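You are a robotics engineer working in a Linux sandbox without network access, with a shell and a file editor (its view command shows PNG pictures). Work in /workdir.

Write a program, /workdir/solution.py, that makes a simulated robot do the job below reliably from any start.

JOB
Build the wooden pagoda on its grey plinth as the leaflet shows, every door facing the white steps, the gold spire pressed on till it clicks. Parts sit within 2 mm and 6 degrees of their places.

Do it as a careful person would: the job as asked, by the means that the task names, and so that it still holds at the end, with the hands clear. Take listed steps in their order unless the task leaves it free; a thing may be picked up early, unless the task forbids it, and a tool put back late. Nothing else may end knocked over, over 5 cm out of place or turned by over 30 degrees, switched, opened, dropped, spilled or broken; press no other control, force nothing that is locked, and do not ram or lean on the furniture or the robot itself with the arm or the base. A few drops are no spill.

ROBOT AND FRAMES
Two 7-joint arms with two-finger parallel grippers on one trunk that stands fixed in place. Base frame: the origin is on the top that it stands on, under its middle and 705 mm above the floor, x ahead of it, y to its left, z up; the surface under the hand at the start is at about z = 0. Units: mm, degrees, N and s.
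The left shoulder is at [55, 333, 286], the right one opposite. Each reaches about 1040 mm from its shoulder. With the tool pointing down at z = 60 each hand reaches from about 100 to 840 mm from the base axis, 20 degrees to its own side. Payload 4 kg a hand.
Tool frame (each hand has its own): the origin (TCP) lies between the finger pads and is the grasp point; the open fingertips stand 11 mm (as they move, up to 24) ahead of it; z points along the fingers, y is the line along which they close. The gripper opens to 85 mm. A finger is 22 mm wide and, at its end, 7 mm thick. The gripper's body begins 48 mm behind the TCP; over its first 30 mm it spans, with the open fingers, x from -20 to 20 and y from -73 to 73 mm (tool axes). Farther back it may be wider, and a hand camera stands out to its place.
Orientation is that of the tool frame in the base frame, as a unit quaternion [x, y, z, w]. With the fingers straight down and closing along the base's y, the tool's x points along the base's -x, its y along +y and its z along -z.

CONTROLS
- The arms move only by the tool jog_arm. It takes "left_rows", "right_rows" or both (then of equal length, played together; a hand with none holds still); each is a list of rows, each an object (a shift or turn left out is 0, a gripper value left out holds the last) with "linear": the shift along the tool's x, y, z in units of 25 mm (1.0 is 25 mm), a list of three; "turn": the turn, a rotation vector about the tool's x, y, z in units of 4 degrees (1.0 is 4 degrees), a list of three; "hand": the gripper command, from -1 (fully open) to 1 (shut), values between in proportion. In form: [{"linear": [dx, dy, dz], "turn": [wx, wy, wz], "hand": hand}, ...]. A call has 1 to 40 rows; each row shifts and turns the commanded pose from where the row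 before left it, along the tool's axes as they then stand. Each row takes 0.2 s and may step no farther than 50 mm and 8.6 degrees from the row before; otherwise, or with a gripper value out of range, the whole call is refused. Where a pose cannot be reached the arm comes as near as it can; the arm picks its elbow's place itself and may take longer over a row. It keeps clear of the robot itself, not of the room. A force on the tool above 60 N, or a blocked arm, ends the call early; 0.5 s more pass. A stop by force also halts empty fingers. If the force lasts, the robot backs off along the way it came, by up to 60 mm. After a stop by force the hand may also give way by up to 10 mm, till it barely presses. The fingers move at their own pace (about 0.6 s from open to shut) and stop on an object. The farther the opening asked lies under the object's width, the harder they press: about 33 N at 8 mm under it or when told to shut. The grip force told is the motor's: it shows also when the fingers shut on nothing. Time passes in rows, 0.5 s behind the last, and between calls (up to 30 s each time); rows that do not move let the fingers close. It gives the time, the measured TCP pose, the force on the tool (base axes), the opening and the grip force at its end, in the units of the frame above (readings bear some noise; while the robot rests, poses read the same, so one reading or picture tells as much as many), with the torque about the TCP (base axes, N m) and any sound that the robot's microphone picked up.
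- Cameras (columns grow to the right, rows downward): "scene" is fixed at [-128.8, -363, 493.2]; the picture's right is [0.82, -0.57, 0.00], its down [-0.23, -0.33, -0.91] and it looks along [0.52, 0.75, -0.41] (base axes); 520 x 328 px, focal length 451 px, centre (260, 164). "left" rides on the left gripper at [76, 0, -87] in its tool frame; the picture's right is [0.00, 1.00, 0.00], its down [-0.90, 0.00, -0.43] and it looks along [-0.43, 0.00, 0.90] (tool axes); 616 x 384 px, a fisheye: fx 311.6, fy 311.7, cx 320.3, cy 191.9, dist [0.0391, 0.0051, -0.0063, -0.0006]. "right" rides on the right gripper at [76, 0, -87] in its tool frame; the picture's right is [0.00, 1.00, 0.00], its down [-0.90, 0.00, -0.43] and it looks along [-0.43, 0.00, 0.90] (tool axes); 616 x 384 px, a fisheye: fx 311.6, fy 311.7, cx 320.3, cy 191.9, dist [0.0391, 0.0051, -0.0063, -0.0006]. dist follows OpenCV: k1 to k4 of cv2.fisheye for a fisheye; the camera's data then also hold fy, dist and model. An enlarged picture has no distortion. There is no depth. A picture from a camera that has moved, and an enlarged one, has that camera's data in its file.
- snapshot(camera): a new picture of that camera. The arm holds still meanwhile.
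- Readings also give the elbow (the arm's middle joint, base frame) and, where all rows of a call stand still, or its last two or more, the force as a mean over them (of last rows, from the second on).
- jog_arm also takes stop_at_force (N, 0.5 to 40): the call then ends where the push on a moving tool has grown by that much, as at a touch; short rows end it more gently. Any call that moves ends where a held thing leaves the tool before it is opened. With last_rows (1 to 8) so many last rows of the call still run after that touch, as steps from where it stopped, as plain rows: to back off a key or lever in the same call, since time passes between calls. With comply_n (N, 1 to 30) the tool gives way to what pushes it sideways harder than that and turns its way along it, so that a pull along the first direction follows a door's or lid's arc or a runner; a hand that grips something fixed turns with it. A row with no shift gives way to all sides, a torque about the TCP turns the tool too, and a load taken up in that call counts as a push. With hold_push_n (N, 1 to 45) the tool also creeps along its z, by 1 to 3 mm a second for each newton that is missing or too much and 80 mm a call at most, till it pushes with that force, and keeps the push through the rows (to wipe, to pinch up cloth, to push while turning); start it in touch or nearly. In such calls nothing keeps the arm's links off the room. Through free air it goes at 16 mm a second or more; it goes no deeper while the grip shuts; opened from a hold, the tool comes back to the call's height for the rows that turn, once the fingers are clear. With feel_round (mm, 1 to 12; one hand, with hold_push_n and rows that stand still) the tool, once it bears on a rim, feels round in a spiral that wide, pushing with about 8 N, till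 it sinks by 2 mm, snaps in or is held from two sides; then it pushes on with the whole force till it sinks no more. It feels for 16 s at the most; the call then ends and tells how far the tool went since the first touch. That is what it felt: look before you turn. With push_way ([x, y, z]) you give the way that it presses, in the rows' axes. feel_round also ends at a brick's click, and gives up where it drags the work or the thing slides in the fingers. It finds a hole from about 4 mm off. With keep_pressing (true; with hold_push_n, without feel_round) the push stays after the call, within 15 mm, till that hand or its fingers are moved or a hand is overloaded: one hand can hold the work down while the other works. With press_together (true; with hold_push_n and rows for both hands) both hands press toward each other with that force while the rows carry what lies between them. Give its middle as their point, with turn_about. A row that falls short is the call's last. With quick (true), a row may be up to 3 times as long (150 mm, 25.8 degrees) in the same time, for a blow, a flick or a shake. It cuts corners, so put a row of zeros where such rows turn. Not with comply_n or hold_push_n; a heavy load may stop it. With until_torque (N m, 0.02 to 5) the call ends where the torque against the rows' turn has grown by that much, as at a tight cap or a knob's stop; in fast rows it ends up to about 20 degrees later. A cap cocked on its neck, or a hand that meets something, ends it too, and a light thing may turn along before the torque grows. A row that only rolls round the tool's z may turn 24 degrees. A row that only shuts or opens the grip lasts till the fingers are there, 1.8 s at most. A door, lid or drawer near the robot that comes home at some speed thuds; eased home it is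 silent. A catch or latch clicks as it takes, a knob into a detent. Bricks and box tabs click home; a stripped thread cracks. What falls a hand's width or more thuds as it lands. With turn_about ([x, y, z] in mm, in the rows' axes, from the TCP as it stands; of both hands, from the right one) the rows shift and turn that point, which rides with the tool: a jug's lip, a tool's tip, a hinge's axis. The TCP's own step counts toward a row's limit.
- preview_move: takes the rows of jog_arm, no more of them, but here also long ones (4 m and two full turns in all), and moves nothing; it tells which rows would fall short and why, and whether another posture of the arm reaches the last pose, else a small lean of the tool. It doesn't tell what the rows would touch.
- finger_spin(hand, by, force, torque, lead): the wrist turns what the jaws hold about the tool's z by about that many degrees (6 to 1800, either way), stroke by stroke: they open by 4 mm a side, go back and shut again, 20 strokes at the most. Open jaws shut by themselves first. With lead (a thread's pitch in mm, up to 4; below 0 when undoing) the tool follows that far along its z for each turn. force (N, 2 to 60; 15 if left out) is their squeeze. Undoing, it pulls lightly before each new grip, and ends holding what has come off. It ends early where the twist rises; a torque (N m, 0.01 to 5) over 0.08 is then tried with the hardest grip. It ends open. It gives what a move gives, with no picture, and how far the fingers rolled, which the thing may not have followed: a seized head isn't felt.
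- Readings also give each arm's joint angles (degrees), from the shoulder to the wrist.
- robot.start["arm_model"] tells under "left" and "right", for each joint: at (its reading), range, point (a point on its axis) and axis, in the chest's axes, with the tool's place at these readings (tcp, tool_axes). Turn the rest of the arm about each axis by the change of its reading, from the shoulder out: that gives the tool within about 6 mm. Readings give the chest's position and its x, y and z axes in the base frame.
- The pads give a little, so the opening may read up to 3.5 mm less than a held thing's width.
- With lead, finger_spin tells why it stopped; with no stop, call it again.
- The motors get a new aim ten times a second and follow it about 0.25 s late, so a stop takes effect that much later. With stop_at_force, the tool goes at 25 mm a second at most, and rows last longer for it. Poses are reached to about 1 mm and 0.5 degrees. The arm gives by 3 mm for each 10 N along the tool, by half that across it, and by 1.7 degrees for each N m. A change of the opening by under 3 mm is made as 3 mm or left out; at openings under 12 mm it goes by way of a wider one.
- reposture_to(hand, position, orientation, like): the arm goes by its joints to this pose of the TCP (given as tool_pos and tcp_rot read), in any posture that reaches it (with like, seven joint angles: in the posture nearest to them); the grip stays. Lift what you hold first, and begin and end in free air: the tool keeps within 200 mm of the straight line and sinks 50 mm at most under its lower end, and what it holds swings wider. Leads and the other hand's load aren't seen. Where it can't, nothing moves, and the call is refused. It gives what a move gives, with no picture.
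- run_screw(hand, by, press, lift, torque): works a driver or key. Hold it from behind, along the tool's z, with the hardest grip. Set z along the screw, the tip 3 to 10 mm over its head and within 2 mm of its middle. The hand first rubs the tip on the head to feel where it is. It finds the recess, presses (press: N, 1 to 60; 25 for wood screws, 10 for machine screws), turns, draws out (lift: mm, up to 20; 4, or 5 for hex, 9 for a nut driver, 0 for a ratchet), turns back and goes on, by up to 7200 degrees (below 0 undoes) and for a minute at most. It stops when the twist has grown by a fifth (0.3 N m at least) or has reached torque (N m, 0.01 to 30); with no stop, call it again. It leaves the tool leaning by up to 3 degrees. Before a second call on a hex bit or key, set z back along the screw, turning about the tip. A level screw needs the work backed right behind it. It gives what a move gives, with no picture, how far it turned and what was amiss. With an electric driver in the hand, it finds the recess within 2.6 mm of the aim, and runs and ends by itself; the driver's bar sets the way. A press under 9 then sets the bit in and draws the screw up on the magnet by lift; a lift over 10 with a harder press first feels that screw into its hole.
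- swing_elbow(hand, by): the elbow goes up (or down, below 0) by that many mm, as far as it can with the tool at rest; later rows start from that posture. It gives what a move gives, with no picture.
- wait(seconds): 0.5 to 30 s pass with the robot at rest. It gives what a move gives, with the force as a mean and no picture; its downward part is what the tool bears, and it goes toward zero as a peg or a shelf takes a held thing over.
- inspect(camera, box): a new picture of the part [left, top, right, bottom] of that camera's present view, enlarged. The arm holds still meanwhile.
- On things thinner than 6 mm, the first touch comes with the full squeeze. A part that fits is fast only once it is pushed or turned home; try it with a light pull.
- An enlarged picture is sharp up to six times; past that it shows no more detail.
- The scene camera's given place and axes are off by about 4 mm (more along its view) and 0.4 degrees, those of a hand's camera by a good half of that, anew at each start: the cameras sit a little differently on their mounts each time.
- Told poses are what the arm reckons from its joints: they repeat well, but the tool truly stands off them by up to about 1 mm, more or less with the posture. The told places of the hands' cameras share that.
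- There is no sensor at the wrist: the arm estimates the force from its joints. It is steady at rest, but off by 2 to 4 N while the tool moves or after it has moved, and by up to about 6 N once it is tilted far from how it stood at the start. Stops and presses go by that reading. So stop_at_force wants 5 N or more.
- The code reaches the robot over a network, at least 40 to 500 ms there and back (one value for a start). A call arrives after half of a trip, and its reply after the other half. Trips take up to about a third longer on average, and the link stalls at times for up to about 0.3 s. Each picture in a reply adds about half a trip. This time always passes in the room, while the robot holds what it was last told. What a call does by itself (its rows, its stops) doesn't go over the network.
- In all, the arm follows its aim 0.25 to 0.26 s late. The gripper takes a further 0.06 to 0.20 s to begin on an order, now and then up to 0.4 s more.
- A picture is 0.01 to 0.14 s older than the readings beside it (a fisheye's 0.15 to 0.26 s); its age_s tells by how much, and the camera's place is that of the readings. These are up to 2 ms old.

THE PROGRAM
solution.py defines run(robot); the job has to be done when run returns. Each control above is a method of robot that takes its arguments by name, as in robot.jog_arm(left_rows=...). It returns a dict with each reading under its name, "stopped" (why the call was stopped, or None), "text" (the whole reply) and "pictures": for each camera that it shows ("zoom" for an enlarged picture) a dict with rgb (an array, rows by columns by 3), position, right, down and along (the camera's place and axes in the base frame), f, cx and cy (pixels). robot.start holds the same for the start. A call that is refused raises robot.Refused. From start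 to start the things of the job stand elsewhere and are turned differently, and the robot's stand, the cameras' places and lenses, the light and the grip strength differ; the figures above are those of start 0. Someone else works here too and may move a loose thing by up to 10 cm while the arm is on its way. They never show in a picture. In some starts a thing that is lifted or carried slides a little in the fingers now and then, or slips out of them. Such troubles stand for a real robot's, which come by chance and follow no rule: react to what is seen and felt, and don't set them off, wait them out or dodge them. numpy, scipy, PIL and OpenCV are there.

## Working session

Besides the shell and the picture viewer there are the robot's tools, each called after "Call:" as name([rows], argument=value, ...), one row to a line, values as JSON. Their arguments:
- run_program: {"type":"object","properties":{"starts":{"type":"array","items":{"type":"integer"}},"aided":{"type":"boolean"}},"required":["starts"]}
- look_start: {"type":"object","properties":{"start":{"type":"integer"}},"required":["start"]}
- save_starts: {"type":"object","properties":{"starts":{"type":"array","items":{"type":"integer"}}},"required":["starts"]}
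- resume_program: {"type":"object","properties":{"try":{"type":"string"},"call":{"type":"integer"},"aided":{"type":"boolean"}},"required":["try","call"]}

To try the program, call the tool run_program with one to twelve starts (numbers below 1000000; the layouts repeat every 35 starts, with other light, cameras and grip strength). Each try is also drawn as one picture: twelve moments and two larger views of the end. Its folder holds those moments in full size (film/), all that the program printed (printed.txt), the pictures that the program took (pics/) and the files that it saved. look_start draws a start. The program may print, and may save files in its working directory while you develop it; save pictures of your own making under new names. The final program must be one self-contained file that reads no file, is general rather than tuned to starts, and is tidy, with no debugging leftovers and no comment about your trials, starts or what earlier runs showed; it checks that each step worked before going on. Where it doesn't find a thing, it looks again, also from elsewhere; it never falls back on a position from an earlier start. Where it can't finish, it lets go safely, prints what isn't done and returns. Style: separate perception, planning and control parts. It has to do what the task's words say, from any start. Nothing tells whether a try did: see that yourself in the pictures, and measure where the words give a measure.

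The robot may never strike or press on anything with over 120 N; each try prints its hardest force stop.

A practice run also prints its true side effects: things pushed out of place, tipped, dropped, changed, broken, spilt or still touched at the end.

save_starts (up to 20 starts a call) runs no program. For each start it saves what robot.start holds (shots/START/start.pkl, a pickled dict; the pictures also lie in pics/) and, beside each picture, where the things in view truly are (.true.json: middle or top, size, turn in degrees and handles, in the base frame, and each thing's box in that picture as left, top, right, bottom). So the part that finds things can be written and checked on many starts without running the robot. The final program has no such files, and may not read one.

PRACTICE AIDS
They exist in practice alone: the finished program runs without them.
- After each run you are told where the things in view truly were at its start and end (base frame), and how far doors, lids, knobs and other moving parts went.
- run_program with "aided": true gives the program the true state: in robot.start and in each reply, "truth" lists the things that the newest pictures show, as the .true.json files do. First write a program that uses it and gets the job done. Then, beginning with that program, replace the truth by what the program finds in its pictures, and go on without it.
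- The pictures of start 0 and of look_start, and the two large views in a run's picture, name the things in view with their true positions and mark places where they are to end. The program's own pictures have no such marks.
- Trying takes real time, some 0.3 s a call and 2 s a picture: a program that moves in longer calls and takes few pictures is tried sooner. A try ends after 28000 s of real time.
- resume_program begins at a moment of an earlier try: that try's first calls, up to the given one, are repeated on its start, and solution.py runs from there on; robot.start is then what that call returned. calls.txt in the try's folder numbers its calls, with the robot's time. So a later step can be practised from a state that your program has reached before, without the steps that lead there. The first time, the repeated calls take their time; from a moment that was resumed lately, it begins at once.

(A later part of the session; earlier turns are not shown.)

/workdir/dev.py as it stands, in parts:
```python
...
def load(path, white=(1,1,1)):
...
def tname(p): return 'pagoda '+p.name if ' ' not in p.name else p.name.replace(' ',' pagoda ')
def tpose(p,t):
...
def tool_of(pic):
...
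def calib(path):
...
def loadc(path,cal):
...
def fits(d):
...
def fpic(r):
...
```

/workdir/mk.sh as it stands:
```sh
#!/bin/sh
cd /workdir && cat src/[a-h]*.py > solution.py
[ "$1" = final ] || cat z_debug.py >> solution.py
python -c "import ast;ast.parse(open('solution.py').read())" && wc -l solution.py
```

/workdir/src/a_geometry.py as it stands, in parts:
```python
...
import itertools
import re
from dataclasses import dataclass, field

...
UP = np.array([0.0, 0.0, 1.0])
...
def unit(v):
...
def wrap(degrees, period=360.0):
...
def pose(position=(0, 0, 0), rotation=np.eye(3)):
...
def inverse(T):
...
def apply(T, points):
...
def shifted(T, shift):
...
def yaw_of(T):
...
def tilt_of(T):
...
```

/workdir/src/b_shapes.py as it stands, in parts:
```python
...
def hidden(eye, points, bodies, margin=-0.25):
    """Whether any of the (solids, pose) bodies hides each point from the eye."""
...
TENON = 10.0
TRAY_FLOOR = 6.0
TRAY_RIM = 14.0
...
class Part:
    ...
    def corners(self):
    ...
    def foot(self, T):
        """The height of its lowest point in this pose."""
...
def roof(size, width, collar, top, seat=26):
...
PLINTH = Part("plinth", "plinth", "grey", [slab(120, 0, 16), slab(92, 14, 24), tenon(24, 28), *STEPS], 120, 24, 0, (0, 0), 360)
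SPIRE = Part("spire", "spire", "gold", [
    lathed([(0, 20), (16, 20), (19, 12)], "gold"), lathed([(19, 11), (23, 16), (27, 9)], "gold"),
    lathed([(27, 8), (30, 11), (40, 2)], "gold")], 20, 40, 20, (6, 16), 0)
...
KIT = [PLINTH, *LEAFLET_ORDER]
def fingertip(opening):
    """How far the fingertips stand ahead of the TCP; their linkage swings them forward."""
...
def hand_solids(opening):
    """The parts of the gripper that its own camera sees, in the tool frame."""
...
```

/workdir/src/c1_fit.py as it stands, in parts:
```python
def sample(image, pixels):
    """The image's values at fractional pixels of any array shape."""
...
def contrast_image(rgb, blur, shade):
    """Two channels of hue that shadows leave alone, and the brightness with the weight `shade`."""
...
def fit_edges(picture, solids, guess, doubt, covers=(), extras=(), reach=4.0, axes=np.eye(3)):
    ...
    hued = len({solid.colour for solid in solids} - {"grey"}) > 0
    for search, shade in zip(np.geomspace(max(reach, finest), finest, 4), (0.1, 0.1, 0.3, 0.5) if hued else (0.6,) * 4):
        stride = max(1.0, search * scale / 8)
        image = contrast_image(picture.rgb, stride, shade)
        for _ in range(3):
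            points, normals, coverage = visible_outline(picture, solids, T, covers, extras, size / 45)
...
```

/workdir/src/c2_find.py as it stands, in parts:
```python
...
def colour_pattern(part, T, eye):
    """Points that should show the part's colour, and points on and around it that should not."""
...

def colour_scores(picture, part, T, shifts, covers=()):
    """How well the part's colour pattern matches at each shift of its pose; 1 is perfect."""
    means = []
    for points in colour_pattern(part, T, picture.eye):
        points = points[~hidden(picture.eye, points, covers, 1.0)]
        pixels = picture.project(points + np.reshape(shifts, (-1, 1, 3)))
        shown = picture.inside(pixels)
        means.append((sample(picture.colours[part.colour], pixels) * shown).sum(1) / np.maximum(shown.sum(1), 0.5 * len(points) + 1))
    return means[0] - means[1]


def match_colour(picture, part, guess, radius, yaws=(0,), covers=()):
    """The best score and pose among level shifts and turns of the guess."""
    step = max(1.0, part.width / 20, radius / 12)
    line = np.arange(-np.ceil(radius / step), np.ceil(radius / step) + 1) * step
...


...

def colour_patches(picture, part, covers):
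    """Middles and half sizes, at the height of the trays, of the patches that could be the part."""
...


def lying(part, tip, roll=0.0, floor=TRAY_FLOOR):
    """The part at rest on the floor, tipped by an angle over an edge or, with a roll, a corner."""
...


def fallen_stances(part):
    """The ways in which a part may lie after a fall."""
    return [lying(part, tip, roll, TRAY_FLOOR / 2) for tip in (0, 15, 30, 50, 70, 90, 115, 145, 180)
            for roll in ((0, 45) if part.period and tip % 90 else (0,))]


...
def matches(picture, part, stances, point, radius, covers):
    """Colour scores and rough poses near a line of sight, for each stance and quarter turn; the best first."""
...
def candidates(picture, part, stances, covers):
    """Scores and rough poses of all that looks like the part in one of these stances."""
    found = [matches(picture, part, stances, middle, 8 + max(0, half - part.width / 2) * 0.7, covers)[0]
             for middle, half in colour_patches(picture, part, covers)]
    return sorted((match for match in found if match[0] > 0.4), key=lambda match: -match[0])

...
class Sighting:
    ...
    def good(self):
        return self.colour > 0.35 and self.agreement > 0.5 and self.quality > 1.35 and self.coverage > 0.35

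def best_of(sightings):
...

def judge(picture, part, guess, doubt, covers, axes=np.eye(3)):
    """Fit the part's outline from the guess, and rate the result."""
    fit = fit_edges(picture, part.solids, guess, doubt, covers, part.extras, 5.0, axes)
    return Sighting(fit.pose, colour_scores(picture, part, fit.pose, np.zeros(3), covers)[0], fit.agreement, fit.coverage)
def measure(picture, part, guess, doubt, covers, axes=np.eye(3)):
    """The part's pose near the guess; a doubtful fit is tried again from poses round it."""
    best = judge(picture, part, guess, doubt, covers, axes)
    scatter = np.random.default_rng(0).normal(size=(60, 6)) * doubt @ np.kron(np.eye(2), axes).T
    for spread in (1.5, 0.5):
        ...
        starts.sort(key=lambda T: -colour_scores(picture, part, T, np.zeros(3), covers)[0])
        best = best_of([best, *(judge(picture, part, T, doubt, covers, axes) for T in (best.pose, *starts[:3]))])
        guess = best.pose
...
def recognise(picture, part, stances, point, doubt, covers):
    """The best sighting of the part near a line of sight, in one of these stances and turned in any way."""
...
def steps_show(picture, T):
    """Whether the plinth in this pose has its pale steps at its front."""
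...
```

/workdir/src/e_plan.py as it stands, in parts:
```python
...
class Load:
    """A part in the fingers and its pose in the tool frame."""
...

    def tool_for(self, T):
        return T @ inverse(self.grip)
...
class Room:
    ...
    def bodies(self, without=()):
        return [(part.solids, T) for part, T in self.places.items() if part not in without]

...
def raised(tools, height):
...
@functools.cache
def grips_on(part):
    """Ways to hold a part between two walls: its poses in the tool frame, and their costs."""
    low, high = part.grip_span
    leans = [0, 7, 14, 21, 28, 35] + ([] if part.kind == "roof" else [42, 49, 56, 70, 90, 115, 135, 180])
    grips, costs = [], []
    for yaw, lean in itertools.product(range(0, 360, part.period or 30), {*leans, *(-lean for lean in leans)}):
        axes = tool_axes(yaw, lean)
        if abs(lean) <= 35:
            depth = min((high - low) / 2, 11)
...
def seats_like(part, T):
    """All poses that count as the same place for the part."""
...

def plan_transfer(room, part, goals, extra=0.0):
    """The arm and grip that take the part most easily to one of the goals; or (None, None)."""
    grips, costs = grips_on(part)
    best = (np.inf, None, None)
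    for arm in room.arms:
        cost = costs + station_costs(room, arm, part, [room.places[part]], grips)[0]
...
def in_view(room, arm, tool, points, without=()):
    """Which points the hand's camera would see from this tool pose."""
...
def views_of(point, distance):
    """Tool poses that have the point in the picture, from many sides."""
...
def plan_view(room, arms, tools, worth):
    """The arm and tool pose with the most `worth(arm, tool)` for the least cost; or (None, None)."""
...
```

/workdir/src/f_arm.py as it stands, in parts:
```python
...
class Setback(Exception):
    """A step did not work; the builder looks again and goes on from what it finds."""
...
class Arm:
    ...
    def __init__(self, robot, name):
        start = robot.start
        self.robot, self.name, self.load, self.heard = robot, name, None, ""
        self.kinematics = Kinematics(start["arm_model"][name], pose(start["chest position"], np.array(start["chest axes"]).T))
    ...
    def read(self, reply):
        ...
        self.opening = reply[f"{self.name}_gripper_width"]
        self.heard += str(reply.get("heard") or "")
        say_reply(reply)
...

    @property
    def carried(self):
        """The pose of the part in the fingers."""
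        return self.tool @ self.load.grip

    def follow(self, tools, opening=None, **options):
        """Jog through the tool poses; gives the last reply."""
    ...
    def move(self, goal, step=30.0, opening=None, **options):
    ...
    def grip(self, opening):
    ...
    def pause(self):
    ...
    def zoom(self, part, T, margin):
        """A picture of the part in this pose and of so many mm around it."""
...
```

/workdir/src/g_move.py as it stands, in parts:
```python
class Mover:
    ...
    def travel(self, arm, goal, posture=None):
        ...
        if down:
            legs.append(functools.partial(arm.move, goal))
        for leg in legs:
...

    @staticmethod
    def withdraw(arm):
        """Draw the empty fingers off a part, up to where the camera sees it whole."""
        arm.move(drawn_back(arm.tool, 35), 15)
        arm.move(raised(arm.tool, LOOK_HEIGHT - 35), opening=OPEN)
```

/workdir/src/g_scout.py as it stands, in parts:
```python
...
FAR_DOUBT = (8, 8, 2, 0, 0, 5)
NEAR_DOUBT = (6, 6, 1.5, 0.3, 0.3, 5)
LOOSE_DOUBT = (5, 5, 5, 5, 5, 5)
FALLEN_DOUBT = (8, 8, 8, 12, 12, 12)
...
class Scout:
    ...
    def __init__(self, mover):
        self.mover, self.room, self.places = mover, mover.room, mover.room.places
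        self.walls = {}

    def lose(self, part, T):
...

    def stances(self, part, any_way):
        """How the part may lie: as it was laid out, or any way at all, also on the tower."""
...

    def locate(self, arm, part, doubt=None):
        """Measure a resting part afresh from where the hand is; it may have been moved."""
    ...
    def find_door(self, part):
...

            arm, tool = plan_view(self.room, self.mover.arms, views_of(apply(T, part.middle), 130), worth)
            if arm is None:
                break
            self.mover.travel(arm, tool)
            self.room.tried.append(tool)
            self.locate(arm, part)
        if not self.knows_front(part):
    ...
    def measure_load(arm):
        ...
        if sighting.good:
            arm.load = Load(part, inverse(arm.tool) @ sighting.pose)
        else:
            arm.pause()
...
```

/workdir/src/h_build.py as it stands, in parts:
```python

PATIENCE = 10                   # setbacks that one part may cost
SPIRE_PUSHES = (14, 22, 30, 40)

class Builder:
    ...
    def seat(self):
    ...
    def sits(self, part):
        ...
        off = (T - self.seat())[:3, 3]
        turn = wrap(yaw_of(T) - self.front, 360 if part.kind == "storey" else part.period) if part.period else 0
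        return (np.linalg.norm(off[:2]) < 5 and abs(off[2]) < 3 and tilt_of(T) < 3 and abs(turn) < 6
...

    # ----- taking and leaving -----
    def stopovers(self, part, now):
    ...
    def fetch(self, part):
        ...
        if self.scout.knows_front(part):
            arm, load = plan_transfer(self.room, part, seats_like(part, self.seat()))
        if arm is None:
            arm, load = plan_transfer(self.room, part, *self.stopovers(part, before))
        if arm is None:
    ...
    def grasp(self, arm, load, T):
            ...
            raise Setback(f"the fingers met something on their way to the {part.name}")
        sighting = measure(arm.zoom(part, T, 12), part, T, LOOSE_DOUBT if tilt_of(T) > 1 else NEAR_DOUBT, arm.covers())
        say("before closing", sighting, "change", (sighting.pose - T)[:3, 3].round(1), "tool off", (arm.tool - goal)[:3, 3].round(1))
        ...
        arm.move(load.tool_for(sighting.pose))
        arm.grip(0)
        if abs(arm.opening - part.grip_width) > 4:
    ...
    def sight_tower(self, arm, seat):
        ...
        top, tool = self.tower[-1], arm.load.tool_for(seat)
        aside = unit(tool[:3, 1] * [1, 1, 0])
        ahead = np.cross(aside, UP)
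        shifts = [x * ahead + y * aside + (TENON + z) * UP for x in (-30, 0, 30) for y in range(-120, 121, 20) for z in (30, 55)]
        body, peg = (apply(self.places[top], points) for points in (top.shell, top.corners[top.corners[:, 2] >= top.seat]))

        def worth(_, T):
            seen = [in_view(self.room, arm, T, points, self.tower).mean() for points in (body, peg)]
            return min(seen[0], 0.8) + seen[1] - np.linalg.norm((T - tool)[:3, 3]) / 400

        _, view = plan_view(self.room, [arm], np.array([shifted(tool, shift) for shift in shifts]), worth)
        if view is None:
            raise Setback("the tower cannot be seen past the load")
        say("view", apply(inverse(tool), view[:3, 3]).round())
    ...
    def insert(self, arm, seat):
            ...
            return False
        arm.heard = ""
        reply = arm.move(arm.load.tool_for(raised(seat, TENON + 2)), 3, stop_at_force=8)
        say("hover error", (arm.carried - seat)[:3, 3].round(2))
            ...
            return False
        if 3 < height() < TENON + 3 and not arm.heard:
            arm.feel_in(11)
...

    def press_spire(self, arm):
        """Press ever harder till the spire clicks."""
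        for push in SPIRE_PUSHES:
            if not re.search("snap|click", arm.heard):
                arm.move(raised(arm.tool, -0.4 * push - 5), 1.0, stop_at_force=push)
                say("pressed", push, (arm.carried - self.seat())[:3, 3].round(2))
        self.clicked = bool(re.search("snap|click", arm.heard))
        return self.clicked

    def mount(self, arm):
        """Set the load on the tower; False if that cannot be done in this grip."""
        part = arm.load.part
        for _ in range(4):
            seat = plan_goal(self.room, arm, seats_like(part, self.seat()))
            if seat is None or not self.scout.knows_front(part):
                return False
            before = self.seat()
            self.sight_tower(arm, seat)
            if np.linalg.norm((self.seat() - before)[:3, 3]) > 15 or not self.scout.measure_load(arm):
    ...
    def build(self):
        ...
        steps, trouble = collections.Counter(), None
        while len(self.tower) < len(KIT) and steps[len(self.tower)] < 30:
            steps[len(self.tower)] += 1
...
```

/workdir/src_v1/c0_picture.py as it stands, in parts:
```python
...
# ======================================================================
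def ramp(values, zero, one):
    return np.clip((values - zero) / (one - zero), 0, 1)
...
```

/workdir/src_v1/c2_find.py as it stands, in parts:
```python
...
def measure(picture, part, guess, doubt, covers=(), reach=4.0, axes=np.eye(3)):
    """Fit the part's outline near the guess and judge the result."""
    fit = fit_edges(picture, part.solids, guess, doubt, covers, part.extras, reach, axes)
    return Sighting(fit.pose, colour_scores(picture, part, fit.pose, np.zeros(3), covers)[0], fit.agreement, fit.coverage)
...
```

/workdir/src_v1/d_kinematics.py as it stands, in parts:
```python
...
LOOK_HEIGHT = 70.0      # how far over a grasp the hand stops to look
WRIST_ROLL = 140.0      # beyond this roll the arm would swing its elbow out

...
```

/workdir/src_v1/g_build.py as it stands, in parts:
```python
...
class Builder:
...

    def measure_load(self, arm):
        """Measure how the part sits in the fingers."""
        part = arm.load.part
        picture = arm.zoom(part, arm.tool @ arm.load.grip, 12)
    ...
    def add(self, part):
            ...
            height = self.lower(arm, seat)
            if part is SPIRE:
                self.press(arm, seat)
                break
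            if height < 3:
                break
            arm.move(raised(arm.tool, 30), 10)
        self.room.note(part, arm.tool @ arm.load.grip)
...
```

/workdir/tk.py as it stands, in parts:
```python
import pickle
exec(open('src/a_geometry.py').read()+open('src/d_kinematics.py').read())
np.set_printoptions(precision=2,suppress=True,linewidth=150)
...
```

```bash
cd /workdir && cat > ed.py <<'E'
def sub(path, old, new, count=1):
    s=open(path).read(); assert old in s,(path,old); open(path,'w').write(s.replace(old,new,count))
def cut(path, first, nxt, new):
    s=open(path).read(); a=s.index(first); b=s.index(nxt,a+1) if nxt else len(s); open(path,'w').write(s[:a]+new+s[b:])
E
python - <<'E'
from ed import *
p='src/c2_find.py'
cut(p,'def colour_scores','def match_colour','''def colour_scores(picture, part, T, shifts, covers=()):
    """How well the part's colour pattern matches at each shift of its pose; 1 is perfect."""
    coloured, plain = colour_pattern(part, T, picture.eye)
    backdrop = [([solid for solid in solids if solid.colour == part.colour], place) for solids, place in covers]
    means = []
    for points in coloured, plain[~hidden(picture.eye, 3 * plain - 2 * picture.eye, backdrop, 1.0)]:
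        points = points[~hidden(picture.eye, points, covers, 1.0)]
        pixels = picture.project(points + np.reshape(shifts, (-1, 1, 3)))
        shown = picture.inside(pixels)
        means.append((sample(picture.colours[part.colour], pixels) * shown).sum(1) / np.maximum(shown.sum(1), 0.5 * len(points) + 1))
    return means[0] - means[1]


''')
cut(p,'def colour_patches','def lying','''def colour_patches(picture, part, level, covers, cell=1.5):
    """Middles and half sizes of the patches that could be the part, on a map of the level within reach."""
    mask = (picture.colours[part.colour] > 0.5).astype(np.uint8)
    for solids, T in covers:
        for solid in solids:
            if solid.colour in (part.colour, "wood"):
                grown = solid.corners + 4 * unit(solid.corners - solid.middle)
                cv2.fillConvexPoly(mask, cv2.convexHull(picture.project(apply(T, grown)).clip(-9999, 9999).astype(np.int32)), 0)
    frame = picture.on_level(list(itertools.product((0, picture.width), (0, picture.height))), level)[:, :2]
    low, high = (np.clip(corner, *WORK_AREA) for corner in (frame.min(0), frame.max(0)))
    grid = np.stack(np.broadcast_arrays(*np.meshgrid(*(np.arange(a, b + cell, cell) for a, b in zip(low, high))), level), -1)
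    pixels = picture.project(grid)
    mask = sample(mask, pixels) * picture.inside(pixels, 0)
    gap, speck = (np.ones((2 * int(size / cell) + 1,) * 2, np.uint8) for size in (5 if part.extras else 2, part.width / 11))
    mask = cv2.morphologyEx(cv2.morphologyEx(mask, cv2.MORPH_CLOSE, gap), cv2.MORPH_OPEN, speck)
    for contour in cv2.findContours(mask, cv2.RETR_LIST, cv2.CHAIN_APPROX_SIMPLE)[0]:
        if 0.4 < cv2.contourArea(cv2.convexHull(contour)) * (cell / part.width) ** 2 < 6:
            outline = grid[contour[:, 0, 1], contour[:, 0, 0]]
            yield (outline.min(0) + outline.max(0)) / 2, np.ptp(outline, axis=0).max() / 2


''')
sub(p,'''    found = [matches(picture, part, stances, middle, 8 + max(0, half - part.width / 2) * 0.7, covers)[0]
             for middle, half in colour_patches(picture, part, covers)]''','''    found = [matches(picture, part, stances, middle, 8 + max(0, half - part.width / 2) * 0.7, covers)[0]
             for middle, half in colour_patches(picture, part, part.foot(stances[0]) + part.height / 3, covers)]''')
sub(p,'''def fallen_stances(part):
    """The ways in which a part may lie after a fall."""
    return [lying(part, tip, roll, TRAY_FLOOR / 2)''','''def fallen_stances(part, floor):
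    """The ways in which a part may lie after a fall."""
    return [lying(part, tip, roll, floor)''')
sub(p,"self.colour > 0.35 and self.agreement > 0.5 and self.quality > 1.35","self.colour > 0.35 and self.agreement > 0.65 and self.quality > 1.35")
sub('src/c0_picture.py','''def ramp(''','''WORK_AREA = np.array([[20, -1000], [750, 1000]])


def ramp(''')
sub('src/e_plan.py',"return [(part.solids, T) for part, T in self.places.items() if part not in without]","return [(part.solids + part.extras, T) for part, T in self.places.items() if part not in without]")
sub('src/e_plan.py','''def plan_transfer(room, part, goals, extra=0.0):
    """The arm and grip that take the part most easily to one of the goals; or (None, None)."""
    grips, costs = grips_on(part)
''','''def plan_transfer(room, part, steepest, goals, extra=0.0):
    """The arm and grip that take the part most easily to one of the goals; or (None, None)."""
    grips, costs = grips_on(part, steepest)
''')
sub('src/e_plan.py','''def grips_on(part):
    """Ways to hold a part between two walls: its poses in the tool frame, and their costs."""
    low, high = part.grip_span
    leans = [0, 7, 14, 21, 28, 35] + ([] if part.kind == "roof" else [42, 49, 56, 70, 90, 115, 135, 180])
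''','''def grips_on(part, steepest):
    """Ways to hold a part between two walls: its poses in the tool frame, and their costs."""
    low, high = part.grip_span
    leans = [lean for lean in (0, 7, 14, 21, 28, 35, 42, 49, 56, 70, 90, 115, 135, 180)
             if lean <= (MOUNTING_LEAN if part.kind == "roof" else steepest)]
''')
sub('src/e_plan.py',"if abs(lean) <= 35:","if abs(lean) <= MOUNTING_LEAN:")
sub('src/e_plan.py','''    grips, costs = grips_on(part)
    grips, costs = grips[costs < 12], costs[costs < 12]
''','''    grips, costs = grips_on(part, MOUNTING_LEAN)
''')
sub('src/e_plan.py','''    def tool_for(self, T):''','''    @property
    def lean(self):
        return 180 - tilt_of(self.grip)

    def tool_for(self, T):''')
sub('src/d_kinematics.py','WRIST_ROLL =','MOUNTING_LEAN = 35      # the most that the hand leans against a part that it mounts\nWRIST_ROLL =')

p='src/g_scout.py'
sub(p,"        self.walls = {}\n","        self.walls = {}         # what has been seen of each storey's four walls\n        self.decoys = []        # colours and places of things that only looked like a part\n")
cut(p,'    def stances(','    def locate(','''    def scan(self, arm, stances, doubt):
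        """Sightings of parts, each in one of its given stances, in all that the camera sees."""
        covers = arm.covers() + self.room.bodies()
        leads = [(score, part, T) for picture in map(arm.picture, TILES) for part in stances
                 for score, T in candidates(picture, part, stances[part], covers)]
        seen = list(self.decoys)
        for _, part, T in sorted(leads, key=lambda lead: -lead[0]):
            point = apply(T, part.middle)
            near = [(point - old, 25) for colour, old in seen if colour == part.colour]
            near += [(point - apply(place, other.middle), 22) for other, place in self.places.items()]
            near += [(point[:2] - one.base[:2], 60) for one in self.mover.arms]
            if part in self.places or any(np.linalg.norm(offset) < radius for offset, radius in near):
                continue
            seen.append((part.colour, point))
            picture = arm.zoom(part, T, 25)
            found = [(one, recognise(picture, one, stances[one], point, doubt, covers))
                     for one in stances if one.kind == part.kind and one not in self.places]
            part, sighting = max(found, key=lambda pair: pair[1].quality)
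            say("lead", round(_, 2), part.name, sighting)
            if sighting.good and sighting.coverage > 0.6 and (part is not PLINTH or steps_show(picture, sighting.pose)):
                yield part, sighting.pose, picture, covers

    def survey(self):
        """Find the kit, laid out upright, from the hands' places over it."""
        for arm in self.mover.arms:
            stances = {part: [lying(part, 0, floor=0 if part is PLINTH else TRAY_FLOOR)] for part in KIT if part not in self.places}
            if stances:
                for found in self.scan(arm, stances, FAR_DOUBT):
                    self.record(*found)

    def look_from(self, tools, worth):
        """Take a hand to the best of the tool poses that has not been tried; gives its arm, or None."""
        arm, tool = plan_view(self.room, self.mover.arms, tools, worth)
        if arm:
            self.mover.travel(arm, tool)
            self.room.tried.append(tool)
            arm.pause()
        return arm

    def confirm(self, part, T, eye):
        """Accept a part that was seen from one place only if it also shows from another."""
        points, middle = apply(T, part.corners), apply(T, part.middle)

        def worth(arm, tool):
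            ray = apply(tool, arm.eye) - middle
            apart = unit(ray) @ unit(eye - middle) < 0.97
            return apart * (in_view(self.room, arm, tool, points).mean() - np.linalg.norm(ray) / 1500)

        arm = self.look_from(np.vstack([views_of(middle, distance) for distance in (160, 330)]), worth)
        if arm:
            picture, covers = arm.zoom(part, T, 20), arm.covers() + self.room.bodies()
            sighting = measure(picture, part, T, FALLEN_DOUBT, covers)
            say("confirm", part.name, sighting)
            if sighting.good and np.linalg.norm(apply(sighting.pose, part.middle) - middle) < 15 and part.foot(sighting.pose) > -6:
                return self.record(part, sighting.pose, picture, covers)
        self.decoys.append((part.colour, middle))

    def search(self, part):
        """Look for a part from one place after another, first where it was last."""
        trace = self.room.traces.get(part)
        lookouts = [] if trace is None else [(trace[:3, 3] * [1, 1, 0], distance) for distance in (220, 260, 400)]
        span = self.room.ground if len(self.room.ground) else np.array([[300, -450], [300, 450]])
        middle, half = (span.max(0) + span.min(0)) / 2, np.ptp(span, axis=0) / 2 + 40
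        lookouts += [(np.array([*(middle + half * (x, y)), 0]), 420) for x in (0, 1, -1) for y in (0, 1, -1)]
        tops = [T[2, 3] + other.seat for other, T in self.places.items() if other is PLINTH or T[2, 3] > TRAY_RIM]
        for point, distance in lookouts:
            patch = point + [(x, y, TRAY_RIM) for x in range(-120, 121, 40) for y in range(-120, 121, 40)]
            arm = self.look_from(views_of(point, distance), lambda one, T: in_view(self.room, one, T, patch).mean())
            ways = [[lying(part, 0, floor=0)]] if part is PLINTH else [
                fallen_stances(part, TRAY_FLOOR / 2), [lying(part, tip, floor=max(tops, default=0)) for tip in (0, 15)]]
            for stances in ways if arm else []:
                for _, T, picture, _ in self.scan(arm, {part: stances}, FALLEN_DOUBT):
                    self.confirm(part, T, picture.eye)
                    break
                if part in self.places:
                    return
        self.decoys.clear()
        raise Setback(f"the {part.name} is nowhere to be seen")

''')
sub(p,'''            arm, tool = plan_view(self.room, self.mover.arms, views_of(apply(T, part.middle), 130), worth)
            if arm is None:
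                break
            self.mover.travel(arm, tool)
            self.room.tried.append(tool)
''','''            arm = self.look_from(views_of(apply(T, part.middle), 130), worth)
            if arm is None:
                break
''')
sub(p,'''    @staticmethod
    def measure_load(arm):
        """Measure how the part sits in the fingers."""
        part, covers = arm.load.part, arm.covers(load=False)''','''    def measure_load(self, arm):
        """Measure how the part sits in the fingers; False if that cannot be made out."""
        part, covers = arm.load.part, arm.covers(load=False) + self.room.bodies()''')
p='src/h_build.py'
sub(p,"plan_transfer(self.room, part, seats_like(part, self.seat()))","plan_transfer(self.room, part, MOUNTING_LEAN, seats_like(part, self.seat()))")
sub(p,"plan_transfer(self.room, part, *self.stopovers(part, before))","plan_transfer(self.room, part, 180, *self.stopovers(part, before))")
cut(p,"        sighting = measure(arm.zoom(part, T, 12)","        arm.grip(0)",'''        doubt, covers = LOOSE_DOUBT if tilt_of(T) > 1 else NEAR_DOUBT, arm.covers() + self.room.bodies([part])
        if in_view(self.room, arm, arm.tool, apply(T, part.shell), [part]).mean() > 0.5:
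            sighting = measure(arm.zoom(part, T, 12), part, T, doubt, covers)
            say("before closing", sighting, "change", (sighting.pose - T)[:3, 3].round(1), "tool off", (arm.tool - goal)[:3, 3].round(1))
            if not sighting.good or np.linalg.norm((sighting.pose - T)[:3, 3]) > 4:
                raise Setback(f"the {part.name} is not between the fingers")
            T = sighting.pose
            arm.move(load.tool_for(T))
''')
sub(p,"arm.load = Load(part, inverse(arm.tool) @ sighting.pose)\n        if not arm.move","arm.load = Load(part, inverse(arm.tool) @ T)\n        if not arm.move")
cut(p,"        aside = unit(tool[:3, 1]","        _, view = plan_view",'''        aside = unit(tool[:3, 1] * [1, 1, 0])
        ahead = np.cross(aside, UP)
        shifts = [x * ahead + y * aside + (TENON + z) * UP
                  for x in range(-105, 106, 15) for y in range(-120, 121, 20) for z in (30, 55)]
        body, peg = (apply(self.places[top], points) for points in (top.shell, top.corners[top.corners[:, 2] >= top.seat]))

        def worth(_, T):
            seen = [in_view(self.room, arm, T, points, self.tower).mean() for points in (body, peg)]
            askew = np.linalg.norm((apply(T, arm.eye) - seat[:3, 3])[:2])
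            return min(seen[0], 0.6 if top is PLINTH else 0.85) + seen[1] - askew / 400 - np.linalg.norm((T - tool)[:3, 3]) / 1000

''')
cut(p,"    def press_spire","    def mount",'''    def press_spire(self, arm):
        """Take the spire anew with the fingertips on its shoulder, and press ever harder till it clicks."""
        if not arm.heard_click:
            T = arm.carried
            arm.grip(SPIRE.grip_width + GRIP_PLAY)
            arm.move(raised(arm.tool, T[2, 3] + SPIRE_SHOULDER - apply(arm.tool, UP * fingertip(SPIRE.grip_width))[2]), 5)
            arm.grip(0)
            arm.load, start = Load(SPIRE, inverse(arm.tool) @ T), arm.tool
            for push in SPIRE_PUSHES:
                if not arm.heard_click:
                    arm.move(raised(start, -0.35 * push - 8), 1.0, stop_at_force=push)
                    say("pressed", push, (arm.carried - self.seat())[:3, 3].round(2), arm.opening)
            if not arm.heard_click:
                arm.follow([arm.tool] * 10, hold_push_n=45, push_way=(-arm.tool[2, :3]).tolist())
        self.clicked = arm.heard_click
        return self.clicked

''')
sub(p,'        arm.heard = ""\n','        arm.heard_click = False\n')
sub(p,'and not arm.heard:','and not arm.heard_click:')
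sub(p,"PATIENCE = 10                   # setbacks that one part may cost\nSPIRE_PUSHES = (14, 22, 30, 40)","PATIENCE = 30                   # steps that one part may cost; a setback counts as three\nSPIRE_SHOULDER = 21.5\nSPIRE_PUSHES = (16, 24, 32, 40)")
sub(p,"steps[len(self.tower)] < 30","steps[len(self.tower)] < PATIENCE")
sub(p,"if seat is None or not self.scout.knows_front(part):","if seat is None or not self.scout.knows_front(part) or arm.load.lean > MOUNTING_LEAN + 5:")
p='src/f_arm.py'
sub(p,'''self.robot, self.name, self.load, self.heard = robot, name, None, ""''','''self.robot, self.name, self.load, self.heard_click = robot, name, None, False''')
sub(p,'''self.heard += str(reply.get("heard") or "")''','''self.heard_click |= any(sound in str(reply.get("heard")) for sound in ("snap", "click"))''')
sub('src/a_geometry.py','import re\n','')
sub('src/g_move.py','legs.append(functools.partial(arm.move, goal))','legs.append(functools.partial(arm.move, goal, 20))')
E
./mk.sh; cat t4.py
```

```text
1643 solution.py
exec(open('dev.py').read())
import time
for d in SURV:
    z=sorted(glob.glob(d+'/pics/*zoom.png')); cal=[calib(z[2]),calib(z[5])]
    tr=json.load(open(d+'/truth.json')); names=sorted(n for n in tr if 'pagoda' in n)
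    tiles=[loadc(z[k],cal[0]) for k in (0,1)]; t=time.time(); out=[]; out2=[]
    for p in KIT:
        Tt=tpose(p,tr[tname(p)]); c=[]
        for pic in tiles:
            c+=list(candidates(pic,p,[pose((0,0,0 if p is PLINTH else 6))],[(hand_solids(85),tool_of(pic))]))
        c.sort(key=lambda x:-x[0]); ok=[s for s,T in c if np.linalg.norm(T[:2,3]-Tt[:2,3])<15]; bad=[s for s,T in c if np.linalg.norm(T[:2,3]-Tt[:2,3])>=15]
        out.append(f"{p.name[0]}{p.kind[:2]} {max(ok,default=0):.2f}/{max(bad,default=0):.2f}({len(bad)})")
        pic=loadc(z[6+names.index(tname(p))],cal[0 if Tt[1,3]>0 else 1])
        m=recognise(pic,p,upright(Tt[:3,3]+[4,3,0],13),14,[8,8,2,0,0,5])
        o=max([recognise(pic,q,upright(Tt[:3,3]+[4,3,0],13),14,[8,8,2,0,0,5]).quality for q in KIT if q.kind==p.kind and q is not p],default=0)
        out2.append(f"{p.name[0]}{p.kind[:2]} {m.colour:.2f},{m.agreement:.2f}/{o:.2f} {np.linalg.norm(m.pose[:2,3]-Tt[:2,3]):.0f}mm{wrap(yaw_of(m.pose)-yaw_of(Tt),p.period or 1):+.0f}"+(str(steps_show(pic,m.pose)) if p is PLINTH else ''))
    print(d[-7:],' '.join(out),round(time.time()-t,1)); print('    ','|'.join(out2))
```

```bash
cd /workdir && cat >> dev.py <<'E'
def truth(n):
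    tr={}
    for f in glob.glob(f'/workdir/shots/{n%35}/pics/*.true.json'):
        for t in json.load(open(f))['things']: tr[t['name']]=t
    return tr
E
cat > t7.py <<'E'
exec(open('dev.py').read())
import time
for d in sys.argv[1:]:
    n=int(d.split('start')[1]); tr=truth(n)
    z=sorted(glob.glob(d+'/pics/*zoom.png')); cal=calib(z[1]); tiles=[loadc(f,cal) for f in z[2:5]]; out=[]; t=time.time()
    for p in KIT:
        Tt=tpose(p,tr[tname(p)]); c=[]
        for pic in tiles: c+=candidates(pic,p,[lying(p,0,floor=0 if p is PLINTH else 6)],[(hand_solids(85),tool_of(pic))])
        ok=[s for s,T in c if np.linalg.norm(T[:2,3]-Tt[:2,3])<15]; bad=[s for s,T in c if np.linalg.norm(T[:2,3]-Tt[:2,3])>=15]
        out.append(f"{p.name[0]}{p.kind[:2]} {max(ok,default=0):.2f}/{max(bad,default=0):.2f}({len(bad)})")
    print(d[-7:],' '.join(out),round(time.time()-t,1))
E
python t7.py runs/011* runs/015*; cat > q2.py <<'E'
exec(open('dev.py').read())
F=fits('runs/015_start29'); k=[i for i,r in enumerate(F) if r['part']=='spire' and r['who']=='locate']
r=F[k[1]]; roof=[x for x in F if x['part']=='small roof'][-1]; P=roof['P']
cov=[(P.solids+P.extras,roof['pose']),(hand_solids(85),r['tool'])]
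for f in (judge,measure):
    s=f(fpic(r),SPIRE,r['guess'],r['doubt'],cov); print(s.pose[:3,3],tilt_of(s.pose),s.colour,s.agreement,r['guess'][:3,3])
E
python q2.py
```

```text
_start0 ppl 0.91/0.60(3) lst 0.83/0.74(6) lro 0.79/0.57(3) mst 0.87/0.75(6) mro 0.78/0.52(1) sst 0.90/0.55(7) sro 0.71/0.53(5) ssp 0.85/0.61(5) 3.9
start13 ppl 0.84/0.55(2) lst 0.92/0.55(1) lro 0.85/0.54(3) mst 0.61/0.69(6) mro 0.59/0.52(5) sst 0.51/0.77(5) sro 0.76/0.64(2) ssp 0.92/0.55(4) 4.4
start20 ppl 0.89/0.45(2) lst 0.75/0.70(4) lro 0.69/0.59(3) mst 0.89/0.65(5) mro 0.81/0.53(1) sst 0.92/0.51(7) sro 0.62/0.52(3) ssp 0.72/0.57(8) 3.6
_start8 ppl 0.84/0.51(3) lst 0.90/0.61(1) lro 0.85/0.52(3) mst 0.73/0.62(7) mro 0.62/0.52(5) sst 0.73/0.77(5) sro 0.76/0.65(2) ssp 0.96/0.69(7) 4.6
_start1 ppl 0.87/0.49(2) lst 0.90/0.52(1) lro 0.87/0.52(3) mst 0.66/0.58(4) mro 0.60/0.49(3) sst 0.50/0.74(4) sro 0.64/0.63(2) ssp 0.93/0.70(5) 4.2
_start2 ppl 0.90/0.47(3) lst 0.71/0.80(5) lro 0.65/0.59(3) mst 0.89/0.74(5) mro 0.79/0.59(1) sst 0.83/0.48(4) sro 0.65/0.59(4) ssp 0.83/0.63(12) 3.8
start29 ppl 0.97/0.59(5) lst 0.80/0.71(4) lro 0.75/0.52(3) mst 0.87/0.71(6) mro 0.70/0.50(1) sst 0.86/0.74(7) sro 0.69/0.52(5) ssp 0.73/0.59(7) 4.3
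start30 ppl 0.97/0.47(2) lst 0.76/0.77(2) lro 0.73/0.61(2) mst 0.91/0.63(5) mro 0.86/0.60(3) sst 0.93/0.55(7) sro 0.71/0.56(5) ssp 0.79/0.58(8) 3.4
[216.31 327.7  207.93] 6.125424725422659 0.9184706169262267 0.5894736842105263 [214.15 331.67 206.18]
[218.09 327.42 209.69] 7.3178388485965735 0.9209860462253376 0.616580310880829 [214.15 331.67 206.18]
```

```bash
cd /workdir && python - <<'E'
from ed import *
p='src/c1_fit.py'
sub(p,'''    for search, shade in zip(np.geomspace(max(reach, finest), finest, 4), (0.1, 0.1, 0.3, 0.5) if hued else (0.6,) * 4):
        stride = max(1.0, search * scale / 8)
        image = contrast_image(picture.rgb, stride, shade)
''','''    for search in np.geomspace(max(reach, finest), finest, 4):
        stride = max(1.0, search * scale / 8)
        image = contrast_image(picture.rgb, stride, np.interp(search - finest, (0.4, 1.8), (0.5, 0.1)) if hued else 0.6)
''')
p='src/c2_find.py'
sub(p,'''def judge(picture, part, guess, doubt, covers, axes=np.eye(3)):''','''def judge(picture, part, guess, doubt, covers, axes=np.eye(3), reach=5.0):''')
sub(p,"part.extras, 5.0, axes)","part.extras, reach, axes)")
sub(p,'''    best = judge(picture, part, guess, doubt, covers, axes)
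''','''    best = best_of(judge(picture, part, guess, doubt, covers, axes, reach) for reach in (5.0, 1.5))
''')
sub(p,"for T in (best.pose, *starts[:3]))])","for T in starts[:3]),\n                        judge(picture, part, best.pose, doubt, covers, axes, 1.5)])")
E
cat > q2.py <<'E'
exec(open('dev.py').read())
rng=np.random.default_rng(1)
for d in ('runs/015_start29','runs/015_start1','runs/011_start8'):
    F=fits(d); k=[i for i,r in enumerate(F) if r['part']=='spire' and r['who']=='locate' and r['guess'][2,3]>200]
    r=F[k[0]]; roof=[x for x in F if x['part']=='small roof'][-1]; P=roof['P']
    cov=[(P.solids+P.extras,roof['pose']),(hand_solids(85),r['tool'])]; print(r['guess'][:3,3])
    for i in range(5):
        s=measure(fpic(r),SPIRE,shifted(r['guess'],rng.normal(size=3)*(i>0)),r['doubt'],cov); print('  ',s.pose[:3,3],round(tilt_of(s.pose),1),round(s.colour,2),round(s.agreement,2))
E
python q2.py
```

```text
[214.15 331.67 206.18]
   [214.56 331.09 207.52] 0.8 0.93 0.95
   [214.56 331.09 207.52] 0.8 0.93 0.95
   [214.56 331.09 207.53] 0.8 0.93 0.95
   [214.57 331.08 207.57] 0.8 0.93 0.96
   [214.55 331.09 207.48] 0.8 0.93 0.95
[307.74 -33.16 207.29]
   [308.58 -32.95 208.15] 0.6 0.98 0.93
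   [308.58 -32.96 208.14] 0.6 0.98 0.93
   [308.6  -32.92 208.25] 0.7 0.98 0.93
   [308.56 -32.98 208.06] 0.6 0.98 0.94
   [308.58 -32.95 208.17] 0.6 0.98 0.94
[327.64 -67.79 206.26]
   [325.6  -69.66 207.83] 0.8 0.94 0.95
   [325.62 -69.65 207.91] 0.8 0.94 0.95
   [325.59 -69.67 207.81] 0.8 0.94 0.95
   [325.58 -69.67 207.78] 0.8 0.94 0.95
   [325.59 -69.67 207.81] 0.8 0.94 0.95
```

```bash
cd /workdir && python - <<'E'
from ed import *
cut('src/h_build.py','        turn = wrap(yaw_of(T) - self.front, 360','    # ----- taking','''        if part is SPIRE:
            return self.clicked and np.linalg.norm(off) < 8
        turn = wrap(yaw_of(T) - self.front, 360 if part.kind == "storey" else part.period)
        return np.linalg.norm(off[:2]) < 5 and abs(off[2]) < 3.5 and tilt_of(T) < 3 and abs(turn) < 6 and self.scout.knows_front(part)

''')
E
./mk.sh
```

```text
1645 solution.py
```

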